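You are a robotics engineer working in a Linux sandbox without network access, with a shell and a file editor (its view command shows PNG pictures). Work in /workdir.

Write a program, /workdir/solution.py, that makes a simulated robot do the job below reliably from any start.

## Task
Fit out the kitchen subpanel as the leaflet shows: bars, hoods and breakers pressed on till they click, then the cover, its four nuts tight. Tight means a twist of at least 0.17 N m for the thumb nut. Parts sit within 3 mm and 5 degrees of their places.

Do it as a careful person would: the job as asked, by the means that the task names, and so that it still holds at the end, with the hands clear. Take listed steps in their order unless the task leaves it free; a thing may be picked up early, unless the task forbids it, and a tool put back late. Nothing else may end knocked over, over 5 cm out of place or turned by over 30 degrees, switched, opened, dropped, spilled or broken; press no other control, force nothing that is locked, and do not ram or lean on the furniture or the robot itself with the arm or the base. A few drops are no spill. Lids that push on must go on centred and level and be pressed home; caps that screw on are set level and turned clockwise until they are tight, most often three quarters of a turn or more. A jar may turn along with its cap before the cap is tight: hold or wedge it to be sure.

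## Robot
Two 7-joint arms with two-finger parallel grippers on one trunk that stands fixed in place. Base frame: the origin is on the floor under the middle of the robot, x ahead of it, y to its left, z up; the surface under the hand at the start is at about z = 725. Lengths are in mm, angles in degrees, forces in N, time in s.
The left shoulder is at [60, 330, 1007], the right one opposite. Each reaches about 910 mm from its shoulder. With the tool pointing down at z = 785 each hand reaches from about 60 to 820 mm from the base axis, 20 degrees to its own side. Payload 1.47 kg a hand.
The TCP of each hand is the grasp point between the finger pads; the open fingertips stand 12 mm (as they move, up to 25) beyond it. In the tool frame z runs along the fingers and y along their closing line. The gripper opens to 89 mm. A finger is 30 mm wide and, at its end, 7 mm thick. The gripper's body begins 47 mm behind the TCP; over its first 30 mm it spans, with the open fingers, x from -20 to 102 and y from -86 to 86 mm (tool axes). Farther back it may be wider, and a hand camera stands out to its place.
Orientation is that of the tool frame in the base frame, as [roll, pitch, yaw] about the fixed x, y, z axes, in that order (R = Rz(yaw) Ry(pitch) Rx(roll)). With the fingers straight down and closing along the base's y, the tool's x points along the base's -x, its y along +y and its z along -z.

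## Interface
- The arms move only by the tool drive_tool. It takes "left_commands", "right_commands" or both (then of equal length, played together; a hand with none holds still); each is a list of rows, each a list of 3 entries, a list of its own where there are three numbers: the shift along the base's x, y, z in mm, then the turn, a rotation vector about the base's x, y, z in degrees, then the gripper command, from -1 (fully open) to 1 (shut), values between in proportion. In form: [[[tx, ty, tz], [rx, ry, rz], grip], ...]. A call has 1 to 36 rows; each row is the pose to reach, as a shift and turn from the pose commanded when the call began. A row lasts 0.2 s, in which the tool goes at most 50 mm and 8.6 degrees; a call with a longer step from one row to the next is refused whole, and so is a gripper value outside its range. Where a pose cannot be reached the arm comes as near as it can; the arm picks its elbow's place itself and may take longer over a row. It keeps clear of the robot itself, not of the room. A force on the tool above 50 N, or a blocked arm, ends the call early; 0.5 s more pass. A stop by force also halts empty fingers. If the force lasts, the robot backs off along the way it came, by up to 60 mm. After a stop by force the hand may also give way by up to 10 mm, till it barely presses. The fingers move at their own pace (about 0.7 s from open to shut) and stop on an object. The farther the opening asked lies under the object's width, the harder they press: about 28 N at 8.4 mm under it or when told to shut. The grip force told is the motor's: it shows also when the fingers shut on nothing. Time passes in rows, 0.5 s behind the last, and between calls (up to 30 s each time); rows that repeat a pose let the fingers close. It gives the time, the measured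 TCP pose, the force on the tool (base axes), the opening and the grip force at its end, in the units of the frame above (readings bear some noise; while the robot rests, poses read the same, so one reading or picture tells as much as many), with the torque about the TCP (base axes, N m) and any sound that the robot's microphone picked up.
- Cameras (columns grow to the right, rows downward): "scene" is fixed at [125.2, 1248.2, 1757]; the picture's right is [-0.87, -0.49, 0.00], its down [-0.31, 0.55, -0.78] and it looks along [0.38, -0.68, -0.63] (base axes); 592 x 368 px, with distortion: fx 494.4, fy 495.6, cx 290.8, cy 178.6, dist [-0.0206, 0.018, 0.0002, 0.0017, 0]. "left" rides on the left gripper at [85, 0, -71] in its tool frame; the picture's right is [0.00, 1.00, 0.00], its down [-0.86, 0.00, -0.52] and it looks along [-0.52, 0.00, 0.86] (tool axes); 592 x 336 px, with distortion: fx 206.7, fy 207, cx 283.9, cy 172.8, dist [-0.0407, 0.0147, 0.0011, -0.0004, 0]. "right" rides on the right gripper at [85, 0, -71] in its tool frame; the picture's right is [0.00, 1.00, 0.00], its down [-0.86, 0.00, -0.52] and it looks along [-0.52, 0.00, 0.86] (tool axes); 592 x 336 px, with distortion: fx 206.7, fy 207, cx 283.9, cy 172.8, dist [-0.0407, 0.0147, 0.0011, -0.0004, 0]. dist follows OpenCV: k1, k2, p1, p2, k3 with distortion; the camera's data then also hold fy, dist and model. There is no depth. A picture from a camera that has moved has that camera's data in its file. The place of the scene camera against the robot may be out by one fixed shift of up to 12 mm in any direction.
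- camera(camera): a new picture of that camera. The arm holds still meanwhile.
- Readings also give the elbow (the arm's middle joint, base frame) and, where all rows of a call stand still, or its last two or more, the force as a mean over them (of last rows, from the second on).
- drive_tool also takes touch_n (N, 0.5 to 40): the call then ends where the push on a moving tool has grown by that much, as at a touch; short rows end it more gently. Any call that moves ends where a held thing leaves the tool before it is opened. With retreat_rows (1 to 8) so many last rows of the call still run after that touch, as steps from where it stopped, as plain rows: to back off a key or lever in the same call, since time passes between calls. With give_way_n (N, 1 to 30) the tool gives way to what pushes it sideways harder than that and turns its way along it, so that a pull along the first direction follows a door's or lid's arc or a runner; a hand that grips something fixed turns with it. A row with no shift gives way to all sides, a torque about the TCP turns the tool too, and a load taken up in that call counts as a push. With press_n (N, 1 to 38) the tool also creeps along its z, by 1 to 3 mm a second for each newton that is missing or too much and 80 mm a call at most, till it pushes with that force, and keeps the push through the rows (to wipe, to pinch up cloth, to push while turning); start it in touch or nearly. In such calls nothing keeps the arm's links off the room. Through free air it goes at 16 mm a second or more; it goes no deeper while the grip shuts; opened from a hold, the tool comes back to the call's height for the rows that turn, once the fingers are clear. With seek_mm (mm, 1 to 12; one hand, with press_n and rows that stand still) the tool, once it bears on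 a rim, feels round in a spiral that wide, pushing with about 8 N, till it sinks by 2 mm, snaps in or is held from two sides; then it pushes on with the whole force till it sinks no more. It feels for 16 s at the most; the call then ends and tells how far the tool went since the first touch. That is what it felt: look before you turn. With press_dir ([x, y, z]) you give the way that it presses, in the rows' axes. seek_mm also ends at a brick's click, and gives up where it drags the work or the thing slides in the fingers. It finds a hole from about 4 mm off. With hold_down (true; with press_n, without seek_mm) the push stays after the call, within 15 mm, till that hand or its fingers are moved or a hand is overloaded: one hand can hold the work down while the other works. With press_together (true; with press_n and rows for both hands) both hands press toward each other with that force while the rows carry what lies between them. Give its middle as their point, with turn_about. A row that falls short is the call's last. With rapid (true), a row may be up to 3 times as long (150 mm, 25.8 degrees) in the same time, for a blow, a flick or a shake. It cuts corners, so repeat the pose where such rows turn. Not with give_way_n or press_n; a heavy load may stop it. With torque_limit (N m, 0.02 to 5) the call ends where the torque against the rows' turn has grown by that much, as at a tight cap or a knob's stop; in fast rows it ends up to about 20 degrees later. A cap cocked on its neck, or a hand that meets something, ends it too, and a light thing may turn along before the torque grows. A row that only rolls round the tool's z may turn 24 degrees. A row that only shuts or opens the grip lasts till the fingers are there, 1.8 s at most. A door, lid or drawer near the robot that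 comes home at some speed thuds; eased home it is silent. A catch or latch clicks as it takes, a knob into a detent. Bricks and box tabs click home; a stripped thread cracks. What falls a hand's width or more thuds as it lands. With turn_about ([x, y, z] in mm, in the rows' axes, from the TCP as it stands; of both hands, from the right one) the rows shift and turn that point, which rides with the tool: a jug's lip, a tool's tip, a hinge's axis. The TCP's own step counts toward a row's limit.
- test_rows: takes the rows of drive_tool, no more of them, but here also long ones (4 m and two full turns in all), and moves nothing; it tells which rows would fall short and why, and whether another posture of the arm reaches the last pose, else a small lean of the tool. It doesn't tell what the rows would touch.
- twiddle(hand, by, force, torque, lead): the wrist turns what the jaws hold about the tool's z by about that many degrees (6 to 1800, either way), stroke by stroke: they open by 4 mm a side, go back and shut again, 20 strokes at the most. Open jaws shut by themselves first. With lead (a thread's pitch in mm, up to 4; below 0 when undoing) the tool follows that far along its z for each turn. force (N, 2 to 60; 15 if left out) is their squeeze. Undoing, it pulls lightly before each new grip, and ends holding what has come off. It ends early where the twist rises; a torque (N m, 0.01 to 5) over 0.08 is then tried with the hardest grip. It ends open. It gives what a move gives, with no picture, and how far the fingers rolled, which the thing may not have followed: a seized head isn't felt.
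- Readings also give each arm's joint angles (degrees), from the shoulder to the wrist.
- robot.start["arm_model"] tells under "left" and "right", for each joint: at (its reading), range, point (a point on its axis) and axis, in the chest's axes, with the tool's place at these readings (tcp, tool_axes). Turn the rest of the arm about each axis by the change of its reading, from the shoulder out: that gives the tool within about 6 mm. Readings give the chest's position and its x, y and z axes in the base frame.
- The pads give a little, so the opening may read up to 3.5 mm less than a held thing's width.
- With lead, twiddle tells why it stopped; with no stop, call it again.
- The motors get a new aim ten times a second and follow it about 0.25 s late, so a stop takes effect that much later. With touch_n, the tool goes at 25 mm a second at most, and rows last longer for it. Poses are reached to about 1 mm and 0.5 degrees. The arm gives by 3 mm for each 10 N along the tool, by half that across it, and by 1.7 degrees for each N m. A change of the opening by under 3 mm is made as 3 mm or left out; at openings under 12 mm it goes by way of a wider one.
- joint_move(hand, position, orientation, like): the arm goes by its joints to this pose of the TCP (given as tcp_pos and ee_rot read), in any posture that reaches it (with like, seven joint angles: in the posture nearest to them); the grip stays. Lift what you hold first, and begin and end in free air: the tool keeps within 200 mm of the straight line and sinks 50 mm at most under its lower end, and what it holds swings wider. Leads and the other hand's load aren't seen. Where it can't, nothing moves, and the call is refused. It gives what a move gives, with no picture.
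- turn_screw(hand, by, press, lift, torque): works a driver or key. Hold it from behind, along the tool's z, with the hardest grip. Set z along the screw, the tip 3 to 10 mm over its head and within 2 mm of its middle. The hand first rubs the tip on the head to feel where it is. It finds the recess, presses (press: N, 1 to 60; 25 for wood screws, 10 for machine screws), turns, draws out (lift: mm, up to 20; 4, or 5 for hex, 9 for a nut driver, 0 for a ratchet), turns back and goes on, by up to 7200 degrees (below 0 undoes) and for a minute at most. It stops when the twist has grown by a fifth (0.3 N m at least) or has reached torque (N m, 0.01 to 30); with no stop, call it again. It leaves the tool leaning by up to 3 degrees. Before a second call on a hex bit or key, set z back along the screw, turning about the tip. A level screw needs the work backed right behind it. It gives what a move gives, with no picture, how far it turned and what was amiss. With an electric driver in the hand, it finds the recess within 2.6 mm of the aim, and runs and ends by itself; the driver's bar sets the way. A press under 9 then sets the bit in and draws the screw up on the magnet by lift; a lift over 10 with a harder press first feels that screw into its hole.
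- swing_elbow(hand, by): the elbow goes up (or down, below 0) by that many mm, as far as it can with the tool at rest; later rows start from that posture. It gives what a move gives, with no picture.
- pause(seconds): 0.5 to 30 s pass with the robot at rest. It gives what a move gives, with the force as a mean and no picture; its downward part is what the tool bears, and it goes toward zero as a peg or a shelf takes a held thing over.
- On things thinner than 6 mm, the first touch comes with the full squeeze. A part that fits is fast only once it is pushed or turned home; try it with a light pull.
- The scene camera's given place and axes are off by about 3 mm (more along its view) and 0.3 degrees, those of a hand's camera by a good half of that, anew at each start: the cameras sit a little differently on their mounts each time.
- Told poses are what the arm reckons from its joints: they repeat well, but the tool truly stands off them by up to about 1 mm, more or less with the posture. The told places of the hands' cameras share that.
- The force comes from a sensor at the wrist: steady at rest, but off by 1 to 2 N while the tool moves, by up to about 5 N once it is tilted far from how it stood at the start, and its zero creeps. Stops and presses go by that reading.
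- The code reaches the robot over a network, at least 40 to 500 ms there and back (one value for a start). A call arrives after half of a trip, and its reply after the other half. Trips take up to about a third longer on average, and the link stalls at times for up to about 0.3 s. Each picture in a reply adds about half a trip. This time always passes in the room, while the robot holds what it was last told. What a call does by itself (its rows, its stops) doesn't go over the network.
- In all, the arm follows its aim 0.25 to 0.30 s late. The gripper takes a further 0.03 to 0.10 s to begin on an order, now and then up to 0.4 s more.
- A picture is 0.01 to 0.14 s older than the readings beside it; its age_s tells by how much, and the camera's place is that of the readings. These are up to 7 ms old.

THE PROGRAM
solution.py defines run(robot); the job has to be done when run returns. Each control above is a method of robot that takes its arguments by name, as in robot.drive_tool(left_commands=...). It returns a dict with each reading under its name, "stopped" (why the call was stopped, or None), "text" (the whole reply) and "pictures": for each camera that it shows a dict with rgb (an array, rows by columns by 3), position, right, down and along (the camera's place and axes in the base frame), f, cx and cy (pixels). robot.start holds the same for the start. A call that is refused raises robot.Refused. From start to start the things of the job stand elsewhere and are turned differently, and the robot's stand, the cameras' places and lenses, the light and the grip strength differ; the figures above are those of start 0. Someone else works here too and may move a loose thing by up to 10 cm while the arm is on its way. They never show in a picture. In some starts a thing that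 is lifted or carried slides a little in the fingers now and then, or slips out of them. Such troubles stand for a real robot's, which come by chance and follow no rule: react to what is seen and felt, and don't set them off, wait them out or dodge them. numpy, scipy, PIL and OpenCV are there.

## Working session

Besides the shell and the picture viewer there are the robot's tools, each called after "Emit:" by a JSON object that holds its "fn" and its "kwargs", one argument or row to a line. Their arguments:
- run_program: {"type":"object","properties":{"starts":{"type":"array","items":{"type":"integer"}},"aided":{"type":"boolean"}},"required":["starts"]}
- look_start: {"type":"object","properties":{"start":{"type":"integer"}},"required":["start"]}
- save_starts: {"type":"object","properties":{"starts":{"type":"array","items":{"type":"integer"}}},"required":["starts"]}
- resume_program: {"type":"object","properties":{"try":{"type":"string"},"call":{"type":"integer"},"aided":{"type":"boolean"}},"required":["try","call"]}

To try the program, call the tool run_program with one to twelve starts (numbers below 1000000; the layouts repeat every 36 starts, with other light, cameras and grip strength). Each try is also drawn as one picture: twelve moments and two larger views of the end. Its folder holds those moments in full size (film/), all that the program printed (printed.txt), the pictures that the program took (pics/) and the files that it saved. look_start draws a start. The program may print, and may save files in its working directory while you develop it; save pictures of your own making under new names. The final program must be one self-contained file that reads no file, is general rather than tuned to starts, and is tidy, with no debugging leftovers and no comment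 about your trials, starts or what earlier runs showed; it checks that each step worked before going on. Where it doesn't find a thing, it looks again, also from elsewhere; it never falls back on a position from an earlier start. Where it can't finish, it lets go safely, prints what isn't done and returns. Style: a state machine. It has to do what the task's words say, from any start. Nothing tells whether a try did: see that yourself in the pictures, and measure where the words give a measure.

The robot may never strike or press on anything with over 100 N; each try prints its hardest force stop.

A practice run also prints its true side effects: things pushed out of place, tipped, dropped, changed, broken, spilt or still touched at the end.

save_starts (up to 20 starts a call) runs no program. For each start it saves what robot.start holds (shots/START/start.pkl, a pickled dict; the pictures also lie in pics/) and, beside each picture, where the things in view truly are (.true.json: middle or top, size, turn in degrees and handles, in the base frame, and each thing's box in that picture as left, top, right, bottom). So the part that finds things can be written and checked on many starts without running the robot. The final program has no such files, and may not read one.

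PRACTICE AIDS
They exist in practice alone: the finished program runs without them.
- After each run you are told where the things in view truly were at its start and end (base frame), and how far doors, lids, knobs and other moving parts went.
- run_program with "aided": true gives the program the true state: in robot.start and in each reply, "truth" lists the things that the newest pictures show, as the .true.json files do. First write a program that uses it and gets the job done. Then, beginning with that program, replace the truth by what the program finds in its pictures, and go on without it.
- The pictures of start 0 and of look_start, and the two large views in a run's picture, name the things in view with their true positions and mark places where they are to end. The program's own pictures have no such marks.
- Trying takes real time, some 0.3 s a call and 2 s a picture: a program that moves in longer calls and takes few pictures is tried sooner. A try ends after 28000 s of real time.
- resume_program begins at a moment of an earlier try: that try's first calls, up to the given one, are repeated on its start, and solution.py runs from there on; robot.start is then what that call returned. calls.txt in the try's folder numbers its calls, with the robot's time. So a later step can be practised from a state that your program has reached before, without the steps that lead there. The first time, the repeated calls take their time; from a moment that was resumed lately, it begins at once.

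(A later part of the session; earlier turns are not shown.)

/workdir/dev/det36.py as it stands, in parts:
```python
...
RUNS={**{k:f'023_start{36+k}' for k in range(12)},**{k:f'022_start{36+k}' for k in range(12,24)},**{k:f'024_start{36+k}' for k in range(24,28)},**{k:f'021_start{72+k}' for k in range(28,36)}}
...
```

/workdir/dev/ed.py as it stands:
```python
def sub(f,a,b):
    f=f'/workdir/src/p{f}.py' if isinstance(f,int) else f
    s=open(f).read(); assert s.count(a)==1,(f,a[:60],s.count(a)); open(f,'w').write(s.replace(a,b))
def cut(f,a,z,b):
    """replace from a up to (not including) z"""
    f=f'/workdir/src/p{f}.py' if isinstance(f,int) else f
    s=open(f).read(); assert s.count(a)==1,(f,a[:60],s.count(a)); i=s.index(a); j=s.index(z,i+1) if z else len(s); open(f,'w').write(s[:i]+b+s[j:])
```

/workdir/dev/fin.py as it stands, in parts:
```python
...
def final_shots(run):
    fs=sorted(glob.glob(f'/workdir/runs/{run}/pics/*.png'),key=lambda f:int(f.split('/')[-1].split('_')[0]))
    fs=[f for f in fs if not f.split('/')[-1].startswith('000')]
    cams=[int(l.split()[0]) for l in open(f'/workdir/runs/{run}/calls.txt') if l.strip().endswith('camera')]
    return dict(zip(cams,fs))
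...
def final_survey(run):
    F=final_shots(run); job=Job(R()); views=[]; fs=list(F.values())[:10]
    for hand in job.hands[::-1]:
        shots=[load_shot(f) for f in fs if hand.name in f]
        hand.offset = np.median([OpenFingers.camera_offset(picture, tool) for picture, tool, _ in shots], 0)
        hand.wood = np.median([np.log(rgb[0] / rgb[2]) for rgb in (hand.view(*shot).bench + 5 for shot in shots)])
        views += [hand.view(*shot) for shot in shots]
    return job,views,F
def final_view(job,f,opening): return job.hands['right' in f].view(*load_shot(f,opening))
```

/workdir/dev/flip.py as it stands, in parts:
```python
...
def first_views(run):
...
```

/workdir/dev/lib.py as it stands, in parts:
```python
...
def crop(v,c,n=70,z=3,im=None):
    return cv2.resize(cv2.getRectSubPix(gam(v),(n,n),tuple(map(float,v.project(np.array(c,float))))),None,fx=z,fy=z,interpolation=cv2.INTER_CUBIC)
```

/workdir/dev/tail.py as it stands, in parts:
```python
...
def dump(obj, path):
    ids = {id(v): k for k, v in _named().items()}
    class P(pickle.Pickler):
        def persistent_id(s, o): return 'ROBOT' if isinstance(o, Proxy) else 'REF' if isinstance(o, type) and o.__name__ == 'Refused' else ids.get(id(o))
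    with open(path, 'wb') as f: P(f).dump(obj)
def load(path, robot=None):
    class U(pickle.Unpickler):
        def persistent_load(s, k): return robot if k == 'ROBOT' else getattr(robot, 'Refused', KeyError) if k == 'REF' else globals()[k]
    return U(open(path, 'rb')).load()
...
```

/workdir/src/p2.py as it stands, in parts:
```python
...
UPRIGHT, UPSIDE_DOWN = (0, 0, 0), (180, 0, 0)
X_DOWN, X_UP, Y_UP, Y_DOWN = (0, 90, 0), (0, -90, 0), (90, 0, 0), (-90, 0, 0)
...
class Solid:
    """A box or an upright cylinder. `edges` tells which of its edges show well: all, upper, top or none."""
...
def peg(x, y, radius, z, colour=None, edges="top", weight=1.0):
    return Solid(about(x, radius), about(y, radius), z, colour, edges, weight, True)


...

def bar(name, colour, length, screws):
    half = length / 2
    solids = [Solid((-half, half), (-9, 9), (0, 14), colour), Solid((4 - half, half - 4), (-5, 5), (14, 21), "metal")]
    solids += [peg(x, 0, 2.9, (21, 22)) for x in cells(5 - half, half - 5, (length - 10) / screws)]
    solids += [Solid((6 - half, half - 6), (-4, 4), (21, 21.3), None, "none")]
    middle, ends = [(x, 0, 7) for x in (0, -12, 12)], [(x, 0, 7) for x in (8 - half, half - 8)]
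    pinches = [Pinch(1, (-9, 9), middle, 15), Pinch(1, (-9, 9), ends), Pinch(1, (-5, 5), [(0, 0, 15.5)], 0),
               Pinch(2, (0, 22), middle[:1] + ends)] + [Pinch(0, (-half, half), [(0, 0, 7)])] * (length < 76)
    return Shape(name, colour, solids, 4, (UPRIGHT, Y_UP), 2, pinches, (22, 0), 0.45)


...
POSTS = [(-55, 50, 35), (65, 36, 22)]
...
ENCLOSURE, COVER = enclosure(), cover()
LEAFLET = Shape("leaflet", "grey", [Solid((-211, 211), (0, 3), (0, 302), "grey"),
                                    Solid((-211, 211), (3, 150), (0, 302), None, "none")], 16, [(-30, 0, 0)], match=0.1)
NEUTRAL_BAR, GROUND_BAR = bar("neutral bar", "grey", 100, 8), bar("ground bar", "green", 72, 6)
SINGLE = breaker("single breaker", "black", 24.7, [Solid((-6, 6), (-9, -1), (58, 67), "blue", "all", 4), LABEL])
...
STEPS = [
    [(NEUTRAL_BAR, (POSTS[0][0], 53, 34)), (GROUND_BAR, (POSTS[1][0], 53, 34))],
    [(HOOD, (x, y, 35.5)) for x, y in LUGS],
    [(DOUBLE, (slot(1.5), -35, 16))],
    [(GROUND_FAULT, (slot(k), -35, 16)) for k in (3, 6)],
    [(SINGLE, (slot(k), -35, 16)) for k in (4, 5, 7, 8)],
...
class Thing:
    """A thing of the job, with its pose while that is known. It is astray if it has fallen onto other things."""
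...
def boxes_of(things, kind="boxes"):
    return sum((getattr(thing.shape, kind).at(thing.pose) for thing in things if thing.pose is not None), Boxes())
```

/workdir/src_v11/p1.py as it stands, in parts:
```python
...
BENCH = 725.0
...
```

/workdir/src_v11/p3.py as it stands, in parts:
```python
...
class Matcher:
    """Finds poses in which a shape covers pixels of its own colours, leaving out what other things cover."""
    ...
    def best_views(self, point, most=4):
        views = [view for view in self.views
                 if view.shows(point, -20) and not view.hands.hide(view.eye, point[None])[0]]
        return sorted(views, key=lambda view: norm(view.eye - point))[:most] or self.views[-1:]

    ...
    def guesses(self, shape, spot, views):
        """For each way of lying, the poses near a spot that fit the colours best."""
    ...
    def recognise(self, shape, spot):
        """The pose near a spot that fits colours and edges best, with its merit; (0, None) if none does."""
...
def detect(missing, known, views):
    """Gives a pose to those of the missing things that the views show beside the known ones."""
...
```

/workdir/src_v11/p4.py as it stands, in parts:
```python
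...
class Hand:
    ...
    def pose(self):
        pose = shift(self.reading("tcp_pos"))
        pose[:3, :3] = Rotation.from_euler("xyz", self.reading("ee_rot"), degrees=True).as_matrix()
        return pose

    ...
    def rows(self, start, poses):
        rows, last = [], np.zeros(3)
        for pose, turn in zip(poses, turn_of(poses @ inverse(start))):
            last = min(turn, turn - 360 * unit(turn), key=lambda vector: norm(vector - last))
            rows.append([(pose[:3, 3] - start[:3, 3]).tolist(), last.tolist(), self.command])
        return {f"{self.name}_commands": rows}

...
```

```bash
cd /workdir && export OMP_NUM_THREADS=1 OPENBLAS_NUM_THREADS=1 && cat dev/lib.py && python3 - <<'E'
exec(open('dev/fin.py').read())
F=final_shots('048_start176')
print(' '.join(f"{c}{'L' if 'left' in f else 'R'}" for c,f in F.items()))
E
grep -n "class Matcher" -A135 src/p3.py
```

```text
import sys,glob,pickle,time
exec(''.join(open(f'/workdir/src/p{k}.py').read() for k in range(1,7))+open('/workdir/dev/tail.py').read())
class R:
    Refused=KeyError
    start={'chest position':[0,0,1007.],'left_tcp_pos':[400,580,940],'right_tcp_pos':[400,-500,940],'left_ee_rot':[180,0,0],'right_ee_rot':[180,0,0],'left_opening':50,'right_opening':50}
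    def test_rows(s,**k): return {}
Job.park=lambda s,h:None
def state(run,n):
    job,name=load(sorted(glob.glob(f'/workdir/runs/{run}/j{n:04d}_*.pkl'))[0],R()); job.hands[0].readings.update(R.start); return job
def shot(run,n):
    d=load(f'/workdir/runs/{run}/s{n:04d}.pkl',R()); h=Hand(R(),d['hand'],R.start); h.offset,h.wood=d['offset'],d['wood']; d['view']=h.view(*d['shot']); d['tool']=d['shot'][1]; return d
def gam(v): return (255*(np.clip(v.rgb,0,255)[...,::-1]/255)**.7).astype(np.uint8)
def crop(v,c,n=70,z=3,im=None):
    return cv2.resize(cv2.getRectSubPix(gam(v),(n,n),tuple(map(float,v.project(np.array(c,float))))),None,fx=z,fy=z,interpolation=cv2.INTER_CUBIC)
4R 6R 8R 10R 14L 16L 18L 20L 22L 24L 30R 33R 40R 42R 44R 46R 50L 52L 54L 56L 58L 60L 66R 69R 71R 74L 81R 88R 90R 92R 94R 98L 100L 102L 104L 106L 108L 112R 114R 116R 118R 121L 123L 125L 130R 133R 135R 138L 145R 152R 154R 156R 158R 162L 164L 166L 168L 170L 172L 176R 178R 180R 182R 185L 187L 189L 194R 197R 199R 202L 209R 216R 218R 220R 222R 226L 228L 230L 232L 234L 236L 242R 245R 247R 250L 257R 264R 266R 268R 270R 274L 276L 278L 280L 282L 284L 290R 295R 298R 300R 303L 310R 317R 319R 321R 323R 327L 329L 331L 333L 335L 337L 343R 346R 348R 352R 359R 361R 363R 365R 369L 371L 373L 375L 377L 379L 383R 385R 387R 389R 392L 394L 396L 401R 404R 406R 409L 416R 423R 425R 427R 429R 433L 435L 437L 439L 441L 443L 449R 452R 454R 457L 464R 471R 473R 475R 477R 481L 483L 485L 487L 489L 491L 497R 500R 502R
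99:class Matcher:
100-    """Finds poses in which a shape covers pixels of its own colours, leaving out what other things cover."""
101-
102-    def __init__(self, views, others):
103-        self.views, self.others, self.masks = views, others, {}
104-
105-    def free(self, view):
106-        if view not in self.masks:
107-            self.masks[view] = np.pad(view.free_of(self.others)[1:-1, 1:-1], 1)
108-        return self.masks[view]
109-
110-    def best_views(self, point, most=4):
111-        views = [view for view in self.views
112-                 if view.shows(point, -20) and not view.hands.hide(view.eye, point[None])[0]]
113-        return sorted(views, key=lambda view: norm(view.eye - point))[:most] or self.views[-1:]
114-
115-    def score(self, shape, poses, views):
116-        """For each pose: the area that fits less the area that doesn't, the area seen, and the whole area."""
117-        points, normals, colours, areas = shape.skin
118-        total = np.zeros((3, len(poses)))
119-        points4 = np.c_[points, np.ones(len(points), np.float32)].T
120-        for view in views:
121-            width, height = view.size
122-            eyes = np.einsum("nji,nj->ni", poses[:, :3, :3], view.eye - poses[:, :3, 3]).astype(np.float32)
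123-            facing = np.maximum(eyes @ normals.T - (normals * points).sum(1), 0)
124-            facing /= np.sqrt((eyes ** 2).sum(1)[:, None] - 2 * eyes @ points.T + (points ** 2).sum(1))
125-            weights = facing * areas[((eyes - shape.middle) @ Shape.DIRECTIONS.T).argmax(1)]
126-            u, v, depth = ((view.matrix @ poses).astype(np.float32) @ points4).swapaxes(0, 1)
127-            u, v = np.clip(u / np.maximum(depth, 5), 0, width), np.clip(v / np.maximum(depth, 5), 0, height - 1)
128-            seen = weights * cv2.remap(self.free(view), u, v, cv2.INTER_LINEAR)
129-            fits = cv2.remap(view.colours.reshape(-1, width), u, v + colours * height, cv2.INTER_LINEAR)
130-            total += (seen * fits).sum(1), seen.sum(1), weights.sum(1)
131-        return total / len(views)
132-
133-    def climb(self, shape, pose, views, step):
134-        for _ in range(12):
135-            moves = level_moves(step, step, steps(1, 1) * np.degrees(step / max(shape.radius, 25)))
136-            poses = varied(pose, apply(pose, shape.middle), np.eye(3), moves)
137-            best = self.score(shape, poses, views)[0].argmax()
138-            pose, step = poses[best], step if moves[best].any() else step / 2
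139-            if step < 0.7:
140-                break
141-        return pose
142-
143-    def guesses(self, shape, spot, views):
144-        """For each way of lying, the poses near a spot that fit the colours best."""
145-        step = max(shape.radius / 9, 3)
146-        for number, rest in enumerate(shape.rests):
147-            angles = np.arange(0, 360 / (1 if number else shape.symmetry), 15)
148-            poses = frame(np.multiply.outer(angles, Z), np.append(spot[:2], 0)) @ rest
149-            poses = (shift(level_moves(step, step, [0])[:, None, :3]) @ poses).reshape(-1, 4, 4)
150-            gains = self.score(shape, poses, views)[0]
151-            first = poses[gains.argmax()]
152-            unlike = norm(turn_of(poses @ inverse(first)), axis=1) > 100
153-            yield self.climb(shape, first, views, step)
154-            if unlike.any():
155-                yield self.climb(shape, poses[unlike][gains[unlike].argmax()], views, step)
156-
157-    def recognise(self, shape, spot):
158-        """The pose near a spot that fits colours and edges best, with its merit; (0, None) if none does."""
159-        views = self.best_views(np.append(spot[:2], BENCH + 15))
160-        poses = np.array(list(self.guesses(shape, spot, views)))
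161-        gain, seen, whole = self.score(shape, poses, views)
162-        share, best = (gain + seen) / 2 / np.maximum(seen, 0.4 * whole), (0, None)
163-        promise = np.sqrt(whole) * (share - min(shape.match, 0.65 if shape is NUT else 0.35))
164-        blockers = self.others.grown(-0.5)
165-        for k in np.flatnonzero((share > shape.match) & (promise > 0.65 * promise.max())):
166-            tries = level_moves(9, 1.5, steps(1, 1)) if shape.large else None
167-            pose, met = align(shape, poses[k], views, blockers, LYING, tries=tries)
168-            if met > 0.2 and not shape.large:
169-                singly = [align(shape, pose, [view], blockers, CAMERA_PLAY)[1] for view in views]
170-                met = 0.3 * met + 0.7 * np.mean(singly)
171-            merit = promise[k] * met * (np.exp(2 * self.shading(pose, views)) if shape is HOOD else 1)
172-            if merit > best[0] and (met > 0.4 or shape is LEAFLET):
173-                best = merit, self.right_way_round(shape, shape.settled(pose), views)
174-        return best
175-
176-    def right_way_round(self, shape, pose, views, doubt=0.0):
177-        """A breaker's outline is the same from both ends: the colours of its controls tell which is which."""
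178-        if shape not in BREAKERS:
179-            return pose
180-        poses = pose @ spin([0, 180])
181-        return poses[(self.score(shape, poses, views)[0] - (0, doubt)).argmax()]
182-
183-    def belies(self, shape, pose):
184-        """Whether a close view shows a part another way round than the pose has it.
185-
186-        The neutral bar is grey on all sides: only the brass screws tell its top.
187-        """
188-        if shape is not NEUTRAL_BAR:
189-            return not np.allclose(self.right_way_round(shape, pose, self.views, 200), pose)
190-        view, top = self.views[0], apply(pose, grid(steps(42, 1.5), [0], [22]))
191-        top = top[view.shows(top) & ~view.hands.hide(view.eye, top) & (unit(view.eye - top) @ pose[:3, 2] > 0.5)]
192-        warmth = cv2.dilate(np.log(view.rgb / view.bench + 0.04) @ (1, 0, -1), np.ones((7, 7)))
193-        return len(top) > 20 and np.percentile(sample(warmth, view.project(top)[None]), 75) < 0.05
194-
195-    @staticmethod
196-    def shading(pose, views):
197-        """How well a hood in this pose has its open end dark and its other faces bright."""
198-        outward = np.r_[-np.eye(3)[::-1], np.eye(3)]
199-        faces, normals = apply(pose, HOOD.middle + outward * HOOD.bounds.halves), outward @ pose[:3, :3].T
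200-        fit = weight = 0
201-        for view in views:
202-            light = sample(view.rgb[..., 1], view.project(np.r_[faces, apply(pose, HOOD.skin[0] * 0.85 + Z)])[None])[0]
203-            darkness = 0.45 + 0.2 * normals[:, 2] - light[:6] / (np.percentile(light, 90) + 1)
204-            facing = ramp((unit(view.eye - faces) * normals).sum(1), 0.2, 0.6) * view.shows(faces)
205-            facing *= 0.15 + normals[:, 2]
206-            fit += facing @ (np.clip(darkness, -0.15, 0.15) * np.where(outward[:, 2] < 0, 1, -1))
207-            weight += facing.sum()
208-        return fit / (weight + 0.3)
209-
210-    def plan_view(self, colour, height):
211-        """A map of the work area, seen from above: how much of each cell at that height has the colour."""
212-        fits = seen = 0
213-        for view in self.views:
214-            points = CELLS + height * Z
215-            steepness = ramp(norm(points - view.eye, axis=2) / (view.eye[2] - BENCH), 2.4, 1.2)
216-            weights = sample(self.free(view), view.project(points)) * steepness
217-            fits += weights * sample(view.colours[COLOURS.index(colour)], view.project(points))
218-            seen += weights
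219-        return (fits + seen) / (2 * seen + 0.2)
220-
221-    @cached_property
222-    def on_bench(self):
223-        return (self.plan_view("wood", 0) > 0.5).mean(0) > 0.1
224-
225-    def spots(self, shape, count):
226-        """Places on the bench where the shape's main colour gathers."""
227-        fits = self.plan_view(shape.colour, min(2 * shape.bounds.halves.min(), 25))
228-        fits *= self.on_bench & (IN_REACH | (shape is LEAFLET))
229-        blur = shape.radius / 3 / CELL
230-        fits = cv2.GaussianBlur(fits, (0, 0), blur) - cv2.GaussianBlur(fits, (0, 0), 4 * blur) * (not shape.large)
231-        spots = []
232-        while len(spots) < count and fits.max() > 0.02:
233-            spots.append(CELLS.reshape(-1, 3)[fits.argmax()])
234-            fits[norm(CELLS - spots[-1], axis=2) < max(shape.radius * 0.8, 20)] = 0
```

View /workdir/runs/048_start176/film.png

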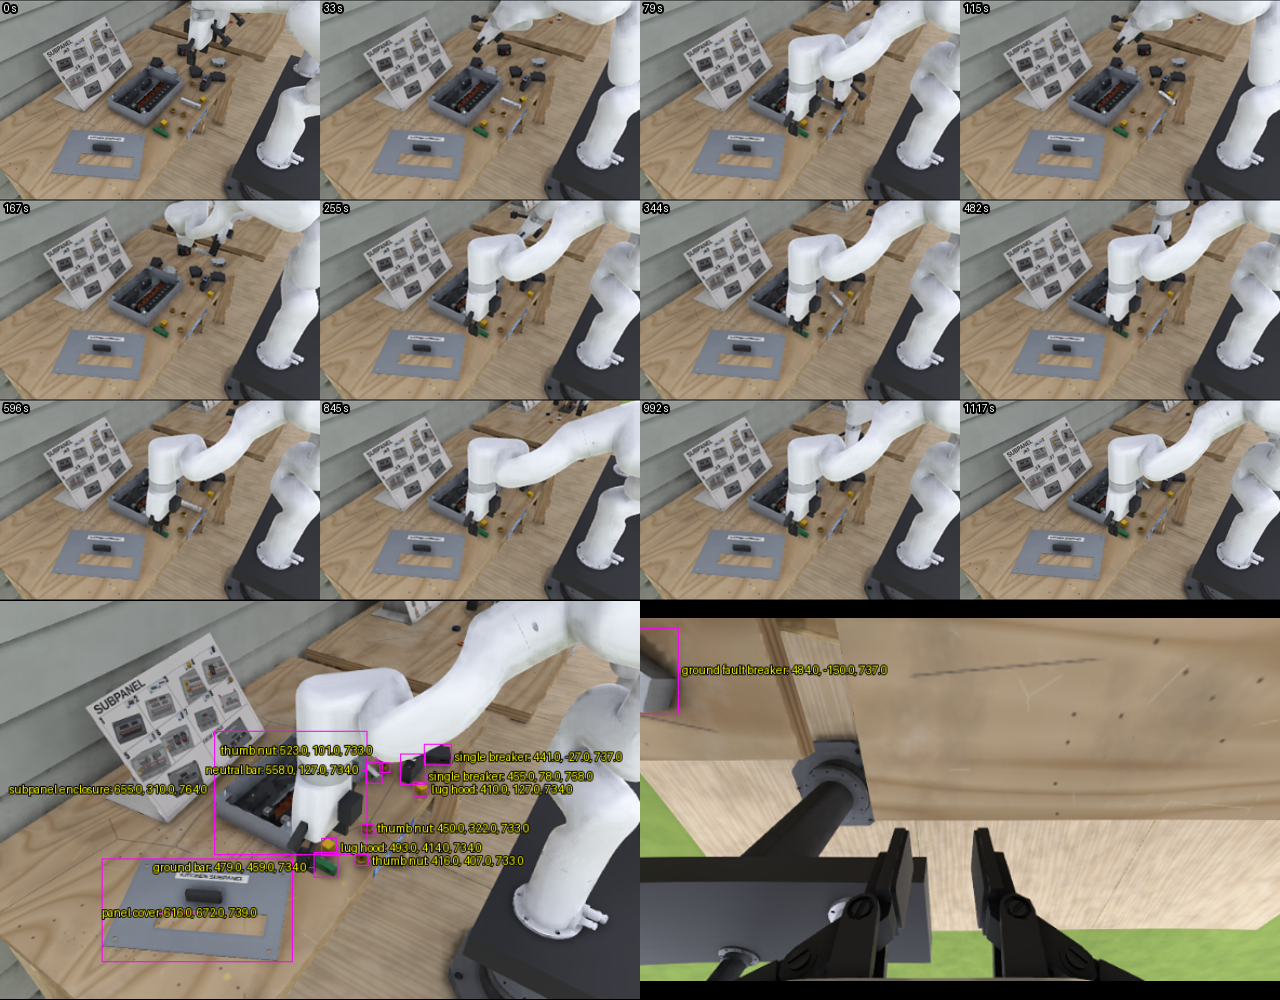

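```bash
cd /workdir && export OMP_NUM_THREADS=1 OPENBLAS_NUM_THREADS=1 && python3 - <<'E'
exec(open('dev/fin.py').read())
F=final_shots('048_start176')
ims=[]
for row in [(69,71,74),(133,135,138),(197,199,202),(245,247,250),(346,348,352),(452,454,457)]:
    r=[]
    for c in row:
        im=cv2.imread(F[c])[40:300,86:506].copy(); cv2.putText(im,str(c),(5,20),0,.7,(0,0,255),2); r.append(im)
    ims.append(np.hstack(r))
cv2.imwrite('v/s176.png',np.vstack(ims))
E
```

```text
(no output)
```

View /workdir/v/s176.png

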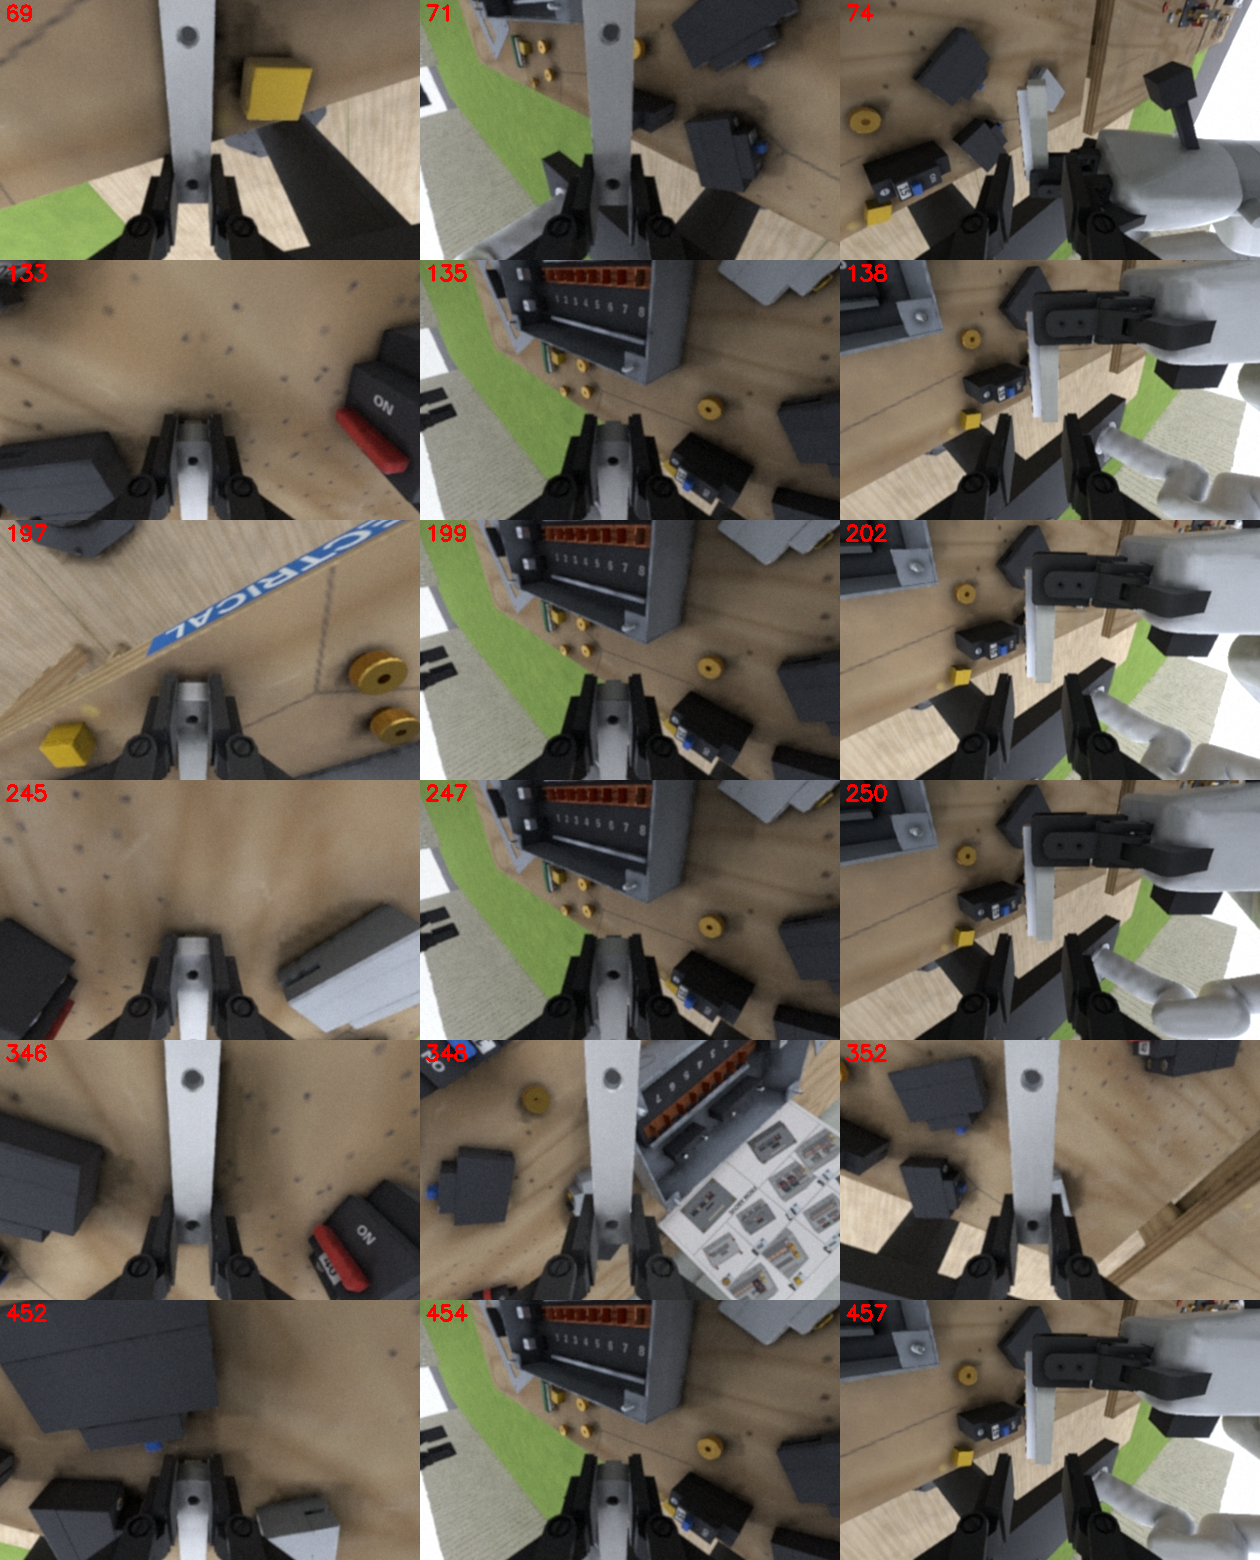

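```bash
cd /workdir && export OMP_NUM_THREADS=1 OPENBLAS_NUM_THREADS=1 && cp -r src src_v12 && sed -n 234,330p src/p3.py && cat dev/det36.py && cat dev/y8.py && cat > dev/t176.py <<'E'
exec(open('dev/fin.py').read())
job,views,F=final_survey('048_start176')
detect([job.panel],[],views); detect(job.missing,[job.panel,job.leaflet],views)
bar=job.loose[0]; print('start',bar.middle,bar.pose[2,:3])
C=list(F)
firsts=[40,88,152,216,264,317,359,423,471]
out=[]; rows=[]
for c in firsts:
    i=C.index(c); vs=[final_view(job,F[k],88.8) for k in C[i:i+10]]
    for t in job.loose: t.pose=None
    detect(job.missing,[job.panel,job.leaflet],vs)
    print(c,None if bar.pose is None else (bar.middle,bar.pose[2,:3]),[t.shape.name for t in job.missing],flush=True)
    if bar.pose is not None:
        m=Matcher(vs,boxes_of([t for t in job.things if t is not bar]))
        rows.append(np.hstack([crop(v,bar.middle,110,1.4) for v in (m.best_views(bar.middle)*4)[:4]]))
        out.append((c,vs,[(t.shape.name,t.pose) for t in job.things]))
dump(out,'/tmp/t176.pkl')
if len(rows)%2: rows.append(rows[0]*0)
cv2.imwrite('v/s176b.png',np.hstack([np.vstack(rows[:len(rows)//2]),np.vstack(rows[len(rows)//2:])]))
E
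timeout 550 python3 dev/t176.py
```

```text
            fits[norm(CELLS - spots[-1], axis=2) < max(shape.radius * 0.8, 20)] = 0
        return spots


def align(model, pose, views, blockers, spread, axes=np.eye(3), tries=None):
    """Lays a model's edges on those in the views; gives the pose and the share of edges that were met.

    spread: how far the pose may be off, along and about the axes; tries: moves to compare first.
    """
    pivot, move, start, share = apply(pose, model.middle), np.zeros(6), pose, 0.0

    def visible(pose):
        points, directions = model.edges
        points, directions = apply(pose, points), directions @ pose[:3, :3].T
        for view in views:
            along = view.project(points + directions) - view.project(points)
            index = np.flatnonzero(view.shows(points) & (norm(along, axis=1) > 0.25))
            index = index[~(blockers + view.hands + model.cores.at(pose)).hide(view.eye, points[index])]
            if len(index):
                yield view, index, along[index, ::-1] * (1, -1) / norm(along[index], axis=1)[:, None]

    if tries is not None:
        poses, merit = varied(pose, pivot, axes, tries), np.zeros(len(tries))
        for view, index, normals in visible(pose):
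            points = model.edges[0][index] @ poses[:, :3, :3].swapaxes(1, 2) + poses[:, None, :3, 3]
            contrast = np.multiply(*view.contrast(view.project(points), normals))
            merit += (contrast / (contrast + 5)).sum(1)
        best = (merit * (1 - 0.02 * norm(tries / spread, axis=1))).argmax()
        move, start = tries[best], poses[best]
    for reach in (3, 2, 1.5, 1.5):
        rows, offsets = [], np.arange(-reach - 0.5, reach + 0.6, 0.5)
        for view, index, normals in visible(start):
            points = apply(start, model.edges[0][index])
            pixels = view.project(points)
            along = normals[:, ::-1] * (1, -1)
            across = pixels + offsets[:, None, None] * normals
            profile, gain = np.mean([view.contrast(across + k * along, normals) for k in (-1, 0, 1)], 0)
            profile *= gain.mean(0)
            before, middle, after = profile[:-2], profile[1:-1], profile[2:]
            ridges = (middle >= before) & (middle > after)
            merit = ridges * np.sqrt(middle) * np.exp(-(offsets[1:-1, None] / reach) ** 2)
            peak = merit.argmax(0), np.arange(len(index))
            bend = np.minimum(before[peak] - 2 * middle[peak] + after[peak], -1e-6)
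            error = offsets[1:-1][peak[0]] + np.clip((before[peak] - after[peak]) / bend, -1, 1) / 4
            pull = np.stack([((view.project(points + axis / 10) - pixels) * normals).sum(1) * 10
                             for axis in np.eye(3)], 1)
            jacobian = np.c_[pull @ axes, np.radians(np.cross(points - apply(start, model.middle), pull) @ axes)]
            rows.append(np.c_[jacobian, error, ramp(middle[peak], 1.5, 8) * (merit[peak] > 0)])
        if not rows:
            return pose, 0.0
        rows, change, prior = np.concatenate(rows), np.zeros(6), 1 / np.square(spread)
        jacobian, error, trust = rows[:, :6], rows[:, 6], rows[:, 7]
        for _ in range(4):
            weights = trust / (1 + ((jacobian @ change - error) / (reach / 4)) ** 2) / 1.5
            change = np.linalg.solve(jacobian.T @ (jacobian * weights[:, None]) + np.diag(prior),
                                     jacobian.T @ (weights * error) - prior * move)
        move = move + change
        start = varied(pose, pivot, axes, move)
        share = np.mean((np.abs(jacobian @ change - error) < 0.7) * ramp(trust, 0, 0.3))
    return start, share


def detect(missing, known, views):
    """Gives a pose to those of the missing things that the views show beside the known ones."""
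    large = sorted((thing for thing in missing if thing.shape.large), key=lambda thing: -thing.shape.match)
    for group in [[thing] for thing in large] + [[thing for thing in missing if thing not in large]]:
        for _ in range(5):
            wanted = [thing for thing in group if thing.pose is None]
            matcher, candidates = Matcher(views, boxes_of(known + missing)), []
            for shape in dict.fromkeys(thing.shape for thing in wanted):
                alike = sum(thing.shape.colour == shape.colour for thing in wanted)
                found = [matcher.recognise(shape, spot) for spot in matcher.spots(shape, alike + 3)]
                candidates += [(merit, shape, pose) for merit, pose in found if merit]
            taken, waiting = [], set()
            for _, shape, pose in sorted(candidates, key=lambda entry: -entry[0]):
                open_ones = [thing for thing in wanted if thing.shape is shape and thing.pose is None]
                if not open_ones or shape in waiting:
                    continue
                gap = shape.boxes.gap(pose, boxes_of(taken))[0]
                if gap > 8 and shape.boxes.gap(pose, boxes_of(known + missing))[0] > -8:
                    open_ones[0].pose = pose
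                    taken.append(open_ones[0])
                elif -12 < gap <= 8:
                    waiting.add(shape)
            if not taken:
                break


class Backdrop:
    """What a view shows beyond the known things: their depth, and the colours and edges that they don't explain."""

    def __init__(self, view, things):
        self.view = view
        self.rays = grid(*map(np.arange, view.size[::-1]), [1])[:, [1, 0, 2]].reshape(*view.size[::-1], 3)
        self.rays = self.rays @ inverse(view.matrix[:, :3]).T
        self.depth = ((view.eye[2] - BENCH) / np.maximum(-self.rays[..., 2], 0.05)).astype(np.float32)
        faces, boxes = np.full(self.depth.shape, -1, np.int16), boxes_of(things)
"""Detection regression on the first ten views of each layout; saves the poses in lay/."""
exec(open('/workdir/dev/flip.py').read().split("if __name__")[0])
RUNS={**{k:f'023_start{36+k}' for k in range(12)},**{k:f'022_start{36+k}' for k in range(12,24)},**{k:f'024_start{36+k}' for k in range(24,28)},**{k:f'021_start{72+k}' for k in range(28,36)}}
if __name__=='__main__':
  for k in map(int,sys.argv[1:]):
    job,views,ds=first_views(RUNS[k]); t0=time.time()
    detect([job.panel], [], views); detect(job.things[1:], [job.panel], views)
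    th=list({(t['name'],tuple(t['centre'])):t for d in ds for t in d['truth'] or []}.values()); out=[]; worst=0
    for t in job.things:
        if t.pose is None: out.append('MISSING '+t.shape.name); continue
        up=t.pose[2,:3].round().astype(int).tolist()
        if t.shape in BREAKERS and up not in ([1,0,0],[0,0,1]) or t.shape in (NUT,HOOD) and up!=[0,0,1]: out.append(f'REST {t.shape.name} {up}')
        c=[x for x in th if x['name']==TRUE.get(t.shape.name,t.shape.name)]
        if c:
            e=min(norm((t.middle-x['centre'])[:2]) for x in c)
            if e>4 and not(t.shape is NUT and e>30): out.append(f'OFF {t.shape.name} {e:.1f}')
            elif e<30: worst=max(worst,e)
    print(k,f'{time.time()-t0:.0f}s worst {worst:.1f}',' | '.join(out),flush=True)
    if not job.missing or not os.path.exists(f'/workdir/lay/{k}.pkl'): pickle.dump([(t.shape.name,t.pose) for t in job.things],open(f'/workdir/lay/{k}.pkl','wb'))

Job.doubts = 0; Hand.has_clicked = False
_survey = Job.survey; FLIPS = [1]
def flip(job):
    for t in job.loose:
        if t.shape is NEUTRAL_BAR and t.pose is not None and not t.astray and abs(t.pose[2, 2]) < 0.3 and FLIPS:
            FLIPS.pop(); m = t.middle; t.pose = shift(m) @ spin(180) @ shift(-m) @ t.pose; log('!! flipped the belief')
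def survey(self):
    nxt = _survey(self); flip(self); return nxt
Job.survey = survey
_init = Job.__init__
def init(self, robot):
    _init(self, robot)
    if robot.start['left_tcp_pos'][0] % 0.2 > 0.09 or MODE == 'B':
        _b = Matcher.belies
        if MODE != 'A':
            log('!! no screws check'); Matcher.belies = lambda s, shape, pose: False if shape is NEUTRAL_BAR and not any(j.setbacks for j in [STATE['job']]) else _b(s, shape, pose)
Job.__init__ = init
MODE = 'A'
start [459.1 234.9 734. ] [0. 1. 0.]
40 (array([410.2, 165.6, 734. ]), array([0., 1., 0.])) []
88 None ['neutral bar']
152 None ['neutral bar']
216 (array([ 595. , -130.9,  734. ]), array([0., 1., 0.])) []
264 (array([445.1, 255.9, 734. ]), array([0., 1., 0.])) []
317 (array([635.2, -33.2, 734. ]), array([0., 1., 0.])) []
359 None ['neutral bar']
423 (array([474.6, -69.9, 734. ]), array([0., 1., 0.])) []
471 (array([594.7,  86. , 734. ]), array([0., 1., 0.])) []
```

View /workdir/v/s176b.png

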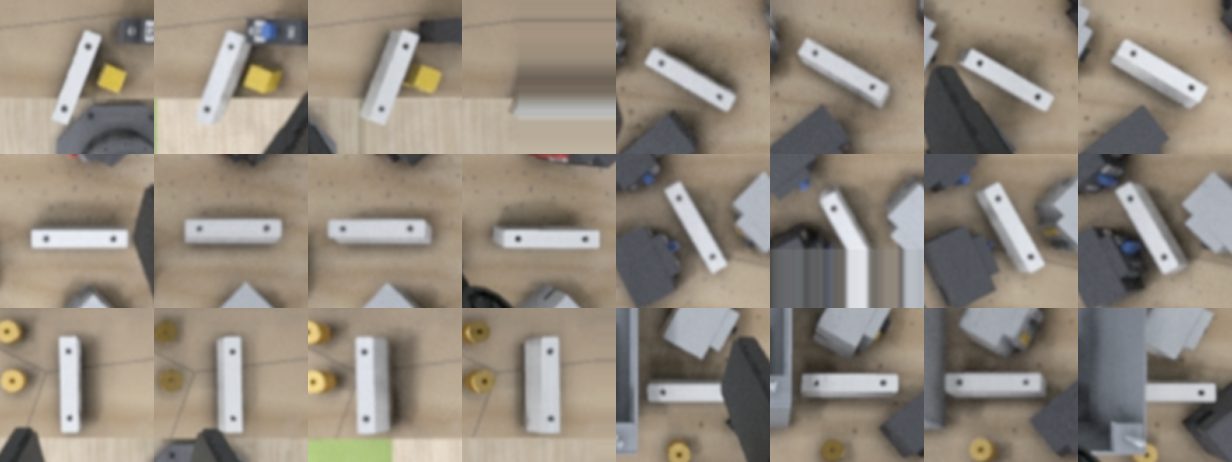

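```bash
cd /workdir && export OMP_NUM_THREADS=1 OPENBLAS_NUM_THREADS=1 && PYTHONPATH=dev python3 - <<'E'
from ed import *
sub(2,"def bar(name, colour, length, screws):\n    half = length / 2\n","def bar(name, colour, post, screws):\n    _, half, pins = post\n    length = 2 * half\n")
sub(2,"""    solids += [Solid((6 - half, half - 6), (-4, 4), (21, 21.3), None, "none")]
""","""    solids += [Solid((6 - half, half - 6), (-4, 4), (21, 21.3), None, "none")]
    solids += [peg(x, 0, 3.2, (-0.1, 0)) for x in (-pins, pins)]
""")
sub(2,"(UPRIGHT, Y_UP), 2, pinches","(UPRIGHT, Y_UP, UPSIDE_DOWN), 2, pinches")
sub(2,'bar("neutral bar", "grey", 100, 8), bar("ground bar", "green", 72, 6)','bar("neutral bar", "grey", POSTS[0], 8), bar("ground bar", "green", POSTS[1], 6)')
E
cat dev/flip.py | head -30
cat > dev/t176b.py <<'E'
exec(open('/workdir/dev/det36.py').read().split("if __name__=='__main__':\n  for k")[0])
def per_rest(shape,views,others,spot):
    out=[]; rests=shape.rests; m=Matcher(views,others); allg=list(m.guesses(shape,spot,m.best_views(np.append(spot[:2],BENCH+15))))
    for up in (1,0,-1):
        gs=[g for g in allg if abs(g[2,2]-up)<.1]
        m.guesses=lambda *a,gs=gs:gs
        merit,pose=m.recognise(shape,spot); out.append(merit)
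    return np.round(out,2).tolist()
shapes={s.name:s for st in STEPS for s,_ in st}|{'enclosure':ENCLOSURE,'leaflet':LEAFLET}
if sys.argv[1]=='u':
    for c,vs,things in load('/tmp/t176.pkl'):
        T=[Thing(shapes[n],p) for n,p in things]; bar=T[2]
        print(c,per_rest(bar.shape,vs,boxes_of([t for t in T if t is not bar]),bar.middle),flush=True)
else:
    for k in map(int,sys.argv[1:]):
        job,views,ds=first_views(RUNS[k]); T=[Thing(shapes[n],p) for n,p in pickle.load(open(f'lay/{k}.pkl','rb'))]
        print(k,*[(round(b.pose[2,2]),per_rest(b.shape,views,boxes_of([t for t in T if t is not b]),b.middle)) for b in T[2:4]],flush=True)
E
python3 dev/t176b.py u; (timeout 500 python3 dev/t176b.py $(seq 0 17) > /tmp/a.txt &); timeout 500 python3 dev/t176b.py $(seq 18 35) > /tmp/b.txt; sleep 8; cat /tmp/a.txt /tmp/b.txt
```

```text
exec(open('/workdir/dev/lib.py').read())
def first_views(run):
    ns=[int(p[-8:-4]) for p in sorted(glob.glob(f'/workdir/runs/{run}/s0*.pkl'))][:10]
    ds=[load(f'/workdir/runs/{run}/s{n:04d}.pkl',R()) for n in ns]
    job=Job(R()); views=[]
    for hand in job.hands[::-1]:
        shots=[d['shot'] for d in ds if d['hand']==hand.name]
        hand.offset = np.median([OpenFingers.camera_offset(picture, tool) for picture, tool, _ in shots], 0)
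        hand.wood = np.median([np.log(rgb[0] / rgb[2]) for rgb in (hand.view(*shot).bench + 5 for shot in shots)])
        views += [hand.view(*shot) for shot in shots]
    return job,views,ds
if __name__=='__main__':
  for run in sys.argv[1:]:
    job,views,ds=first_views(run)
    detect([job.panel], [], views); detect(job.things[1:], [job.panel], views)
    out=[]
    for t in job.things:
        if t.pose is None: out.append('MISSING '+t.shape.name); continue
        if 'breaker' in t.shape.name:
            m=Matcher(views,boxes_of(o for o in job.things if o is not t)); vs=m.best_views(t.middle)
            poses=t.pose@spin([0,180]); 
            g=m.score(t.shape,poses,vs)[0]
            per=[np.subtract(*m.score(t.shape,poses,[v])[0]).round() for v in vs]
            out.append(f"{t.shape.name[0]}{t.pose[2,:3].round().astype(int).tolist()}{g[0]-g[1]:.0f}".replace(' ','').replace('[1,0,0]',' ')+ (str(per) if g[0]-g[1]<60 else ''))
    print(run,' | '.join(out),flush=True)
40 [0.0, 10.11, 25.51]
216 [0.0, 10.53, 22.13]
264 [0.0, 10.1, 20.86]
317 [0.0, 0.0, 19.78]
423 [0.0, 10.43, 23.7]
471 [0.0, 11.99, 20.89]
0 (0, [0.0, 16.87, 12.36]) (1, [6.93, 0.0, 0.0])
1 (0, [0.0, 17.3, 9.74]) (0, [0.0, 16.91, 0.0])
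2 (0, [0.0, 18.77, 13.83]) (0, [0.0, 15.3, 0.0])
3 (0, [0.0, 18.07, 14.69]) (0, [0.0, 15.07, 7.66])
4 (1, [8.77, 6.15, 0.0]) (0, [0.0, 13.18, 0.0])
5 (0, [0.0, 19.33, 14.77]) (0, [0.0, 15.59, 6.03])
6 (0, [0.0, 15.65, 14.14]) (0, [0.0, 15.89, 0.0])
7 (0, [0.0, 20.62, 0.0]) (0, [0.0, 18.12, 8.22])
8 (0, [0.0, 16.63, 13.42]) (0, [0.0, 14.77, 8.0])
9 (0, [0.0, 15.24, 0.0]) (1, [7.63, 0.0, 2.15])
10 (0, [0.0, 18.68, 11.66]) (0, [0.0, 16.69, 7.23])
11 (1, [8.36, 7.94, 9.42]) (1, [4.3, 0.0, 0.0])
12 (0, [0.0, 19.84, 12.25]) (1, [9.24, 0.0, 0.0])
13 (1, [9.66, 6.4, 7.54]) (1, [6.21, 0.0, 0.0])
14 (0, [0.0, 19.33, 11.58]) (0, [0.0, 14.43, 0.0])
15 (0, [0.0, 17.97, 13.54]) (1, [7.37, 0.0, 0.0])
16 (0, [0.0, 19.95, 13.18]) (0, [0.0, 13.56, 0.0])
17 (0, [0.0, 15.05, 15.74]) (1, [5.5, 0.0, 0.0])
18 (0, [0.0, 18.55, 10.75]) (0, [0.0, 17.95, 8.23])
19 (0, [0.0, 18.92, 12.98]) (0, [0.0, 13.6, 6.8])
20 (0, [0.0, 20.03, 10.38]) (0, [0.0, 13.34, 6.12])
21 (0, [0.0, 18.11, 13.44]) (0, [0.0, 15.11, 0.0])
22 (1, [10.58, 0.0, 6.75]) (0, [0.0, 15.9, 7.04])
23 (1, [7.75, 6.17, 6.08]) (0, [0.0, 13.27, 6.8])
24 (1, [11.46, 6.93, 8.26]) (0, [0.0, 17.53, 8.05])
25 (0, [0.0, 18.59, 12.65]) (1, [9.04, 0.0, 0.0])
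26 (0, [0.0, 19.46, 12.91]) (0, [0.0, 13.72, 9.28])
27 (0, [0.0, 15.96, 10.83]) (0, [0.0, 15.22, 7.99])
28 (0, [0.0, 19.82, 13.37]) (0, [0.0, 14.43, 8.06])
29 (0, [0.0, 19.11, 11.97]) (0, [0.0, 13.65, 0.0])
30 (0, [0.0, 15.26, 12.58]) (0, [0.0, 15.12, 6.37])
31 (0, [0.0, 17.05, 12.75]) (0, [0.0, 15.13, 8.04])
32 (0, [0.0, 20.99, 11.89]) (0, [0.0, 18.12, 8.5])
33 (0, [0.0, 18.38, 12.71]) (1, [5.44, 0.0, 0.0])
34 (1, [10.4, 7.68, 7.46]) (0, [0.0, 17.44, 7.92])
35 (0, [0.0, 19.59, 12.87]) (0, [0.0, 16.11, 0.0])
```

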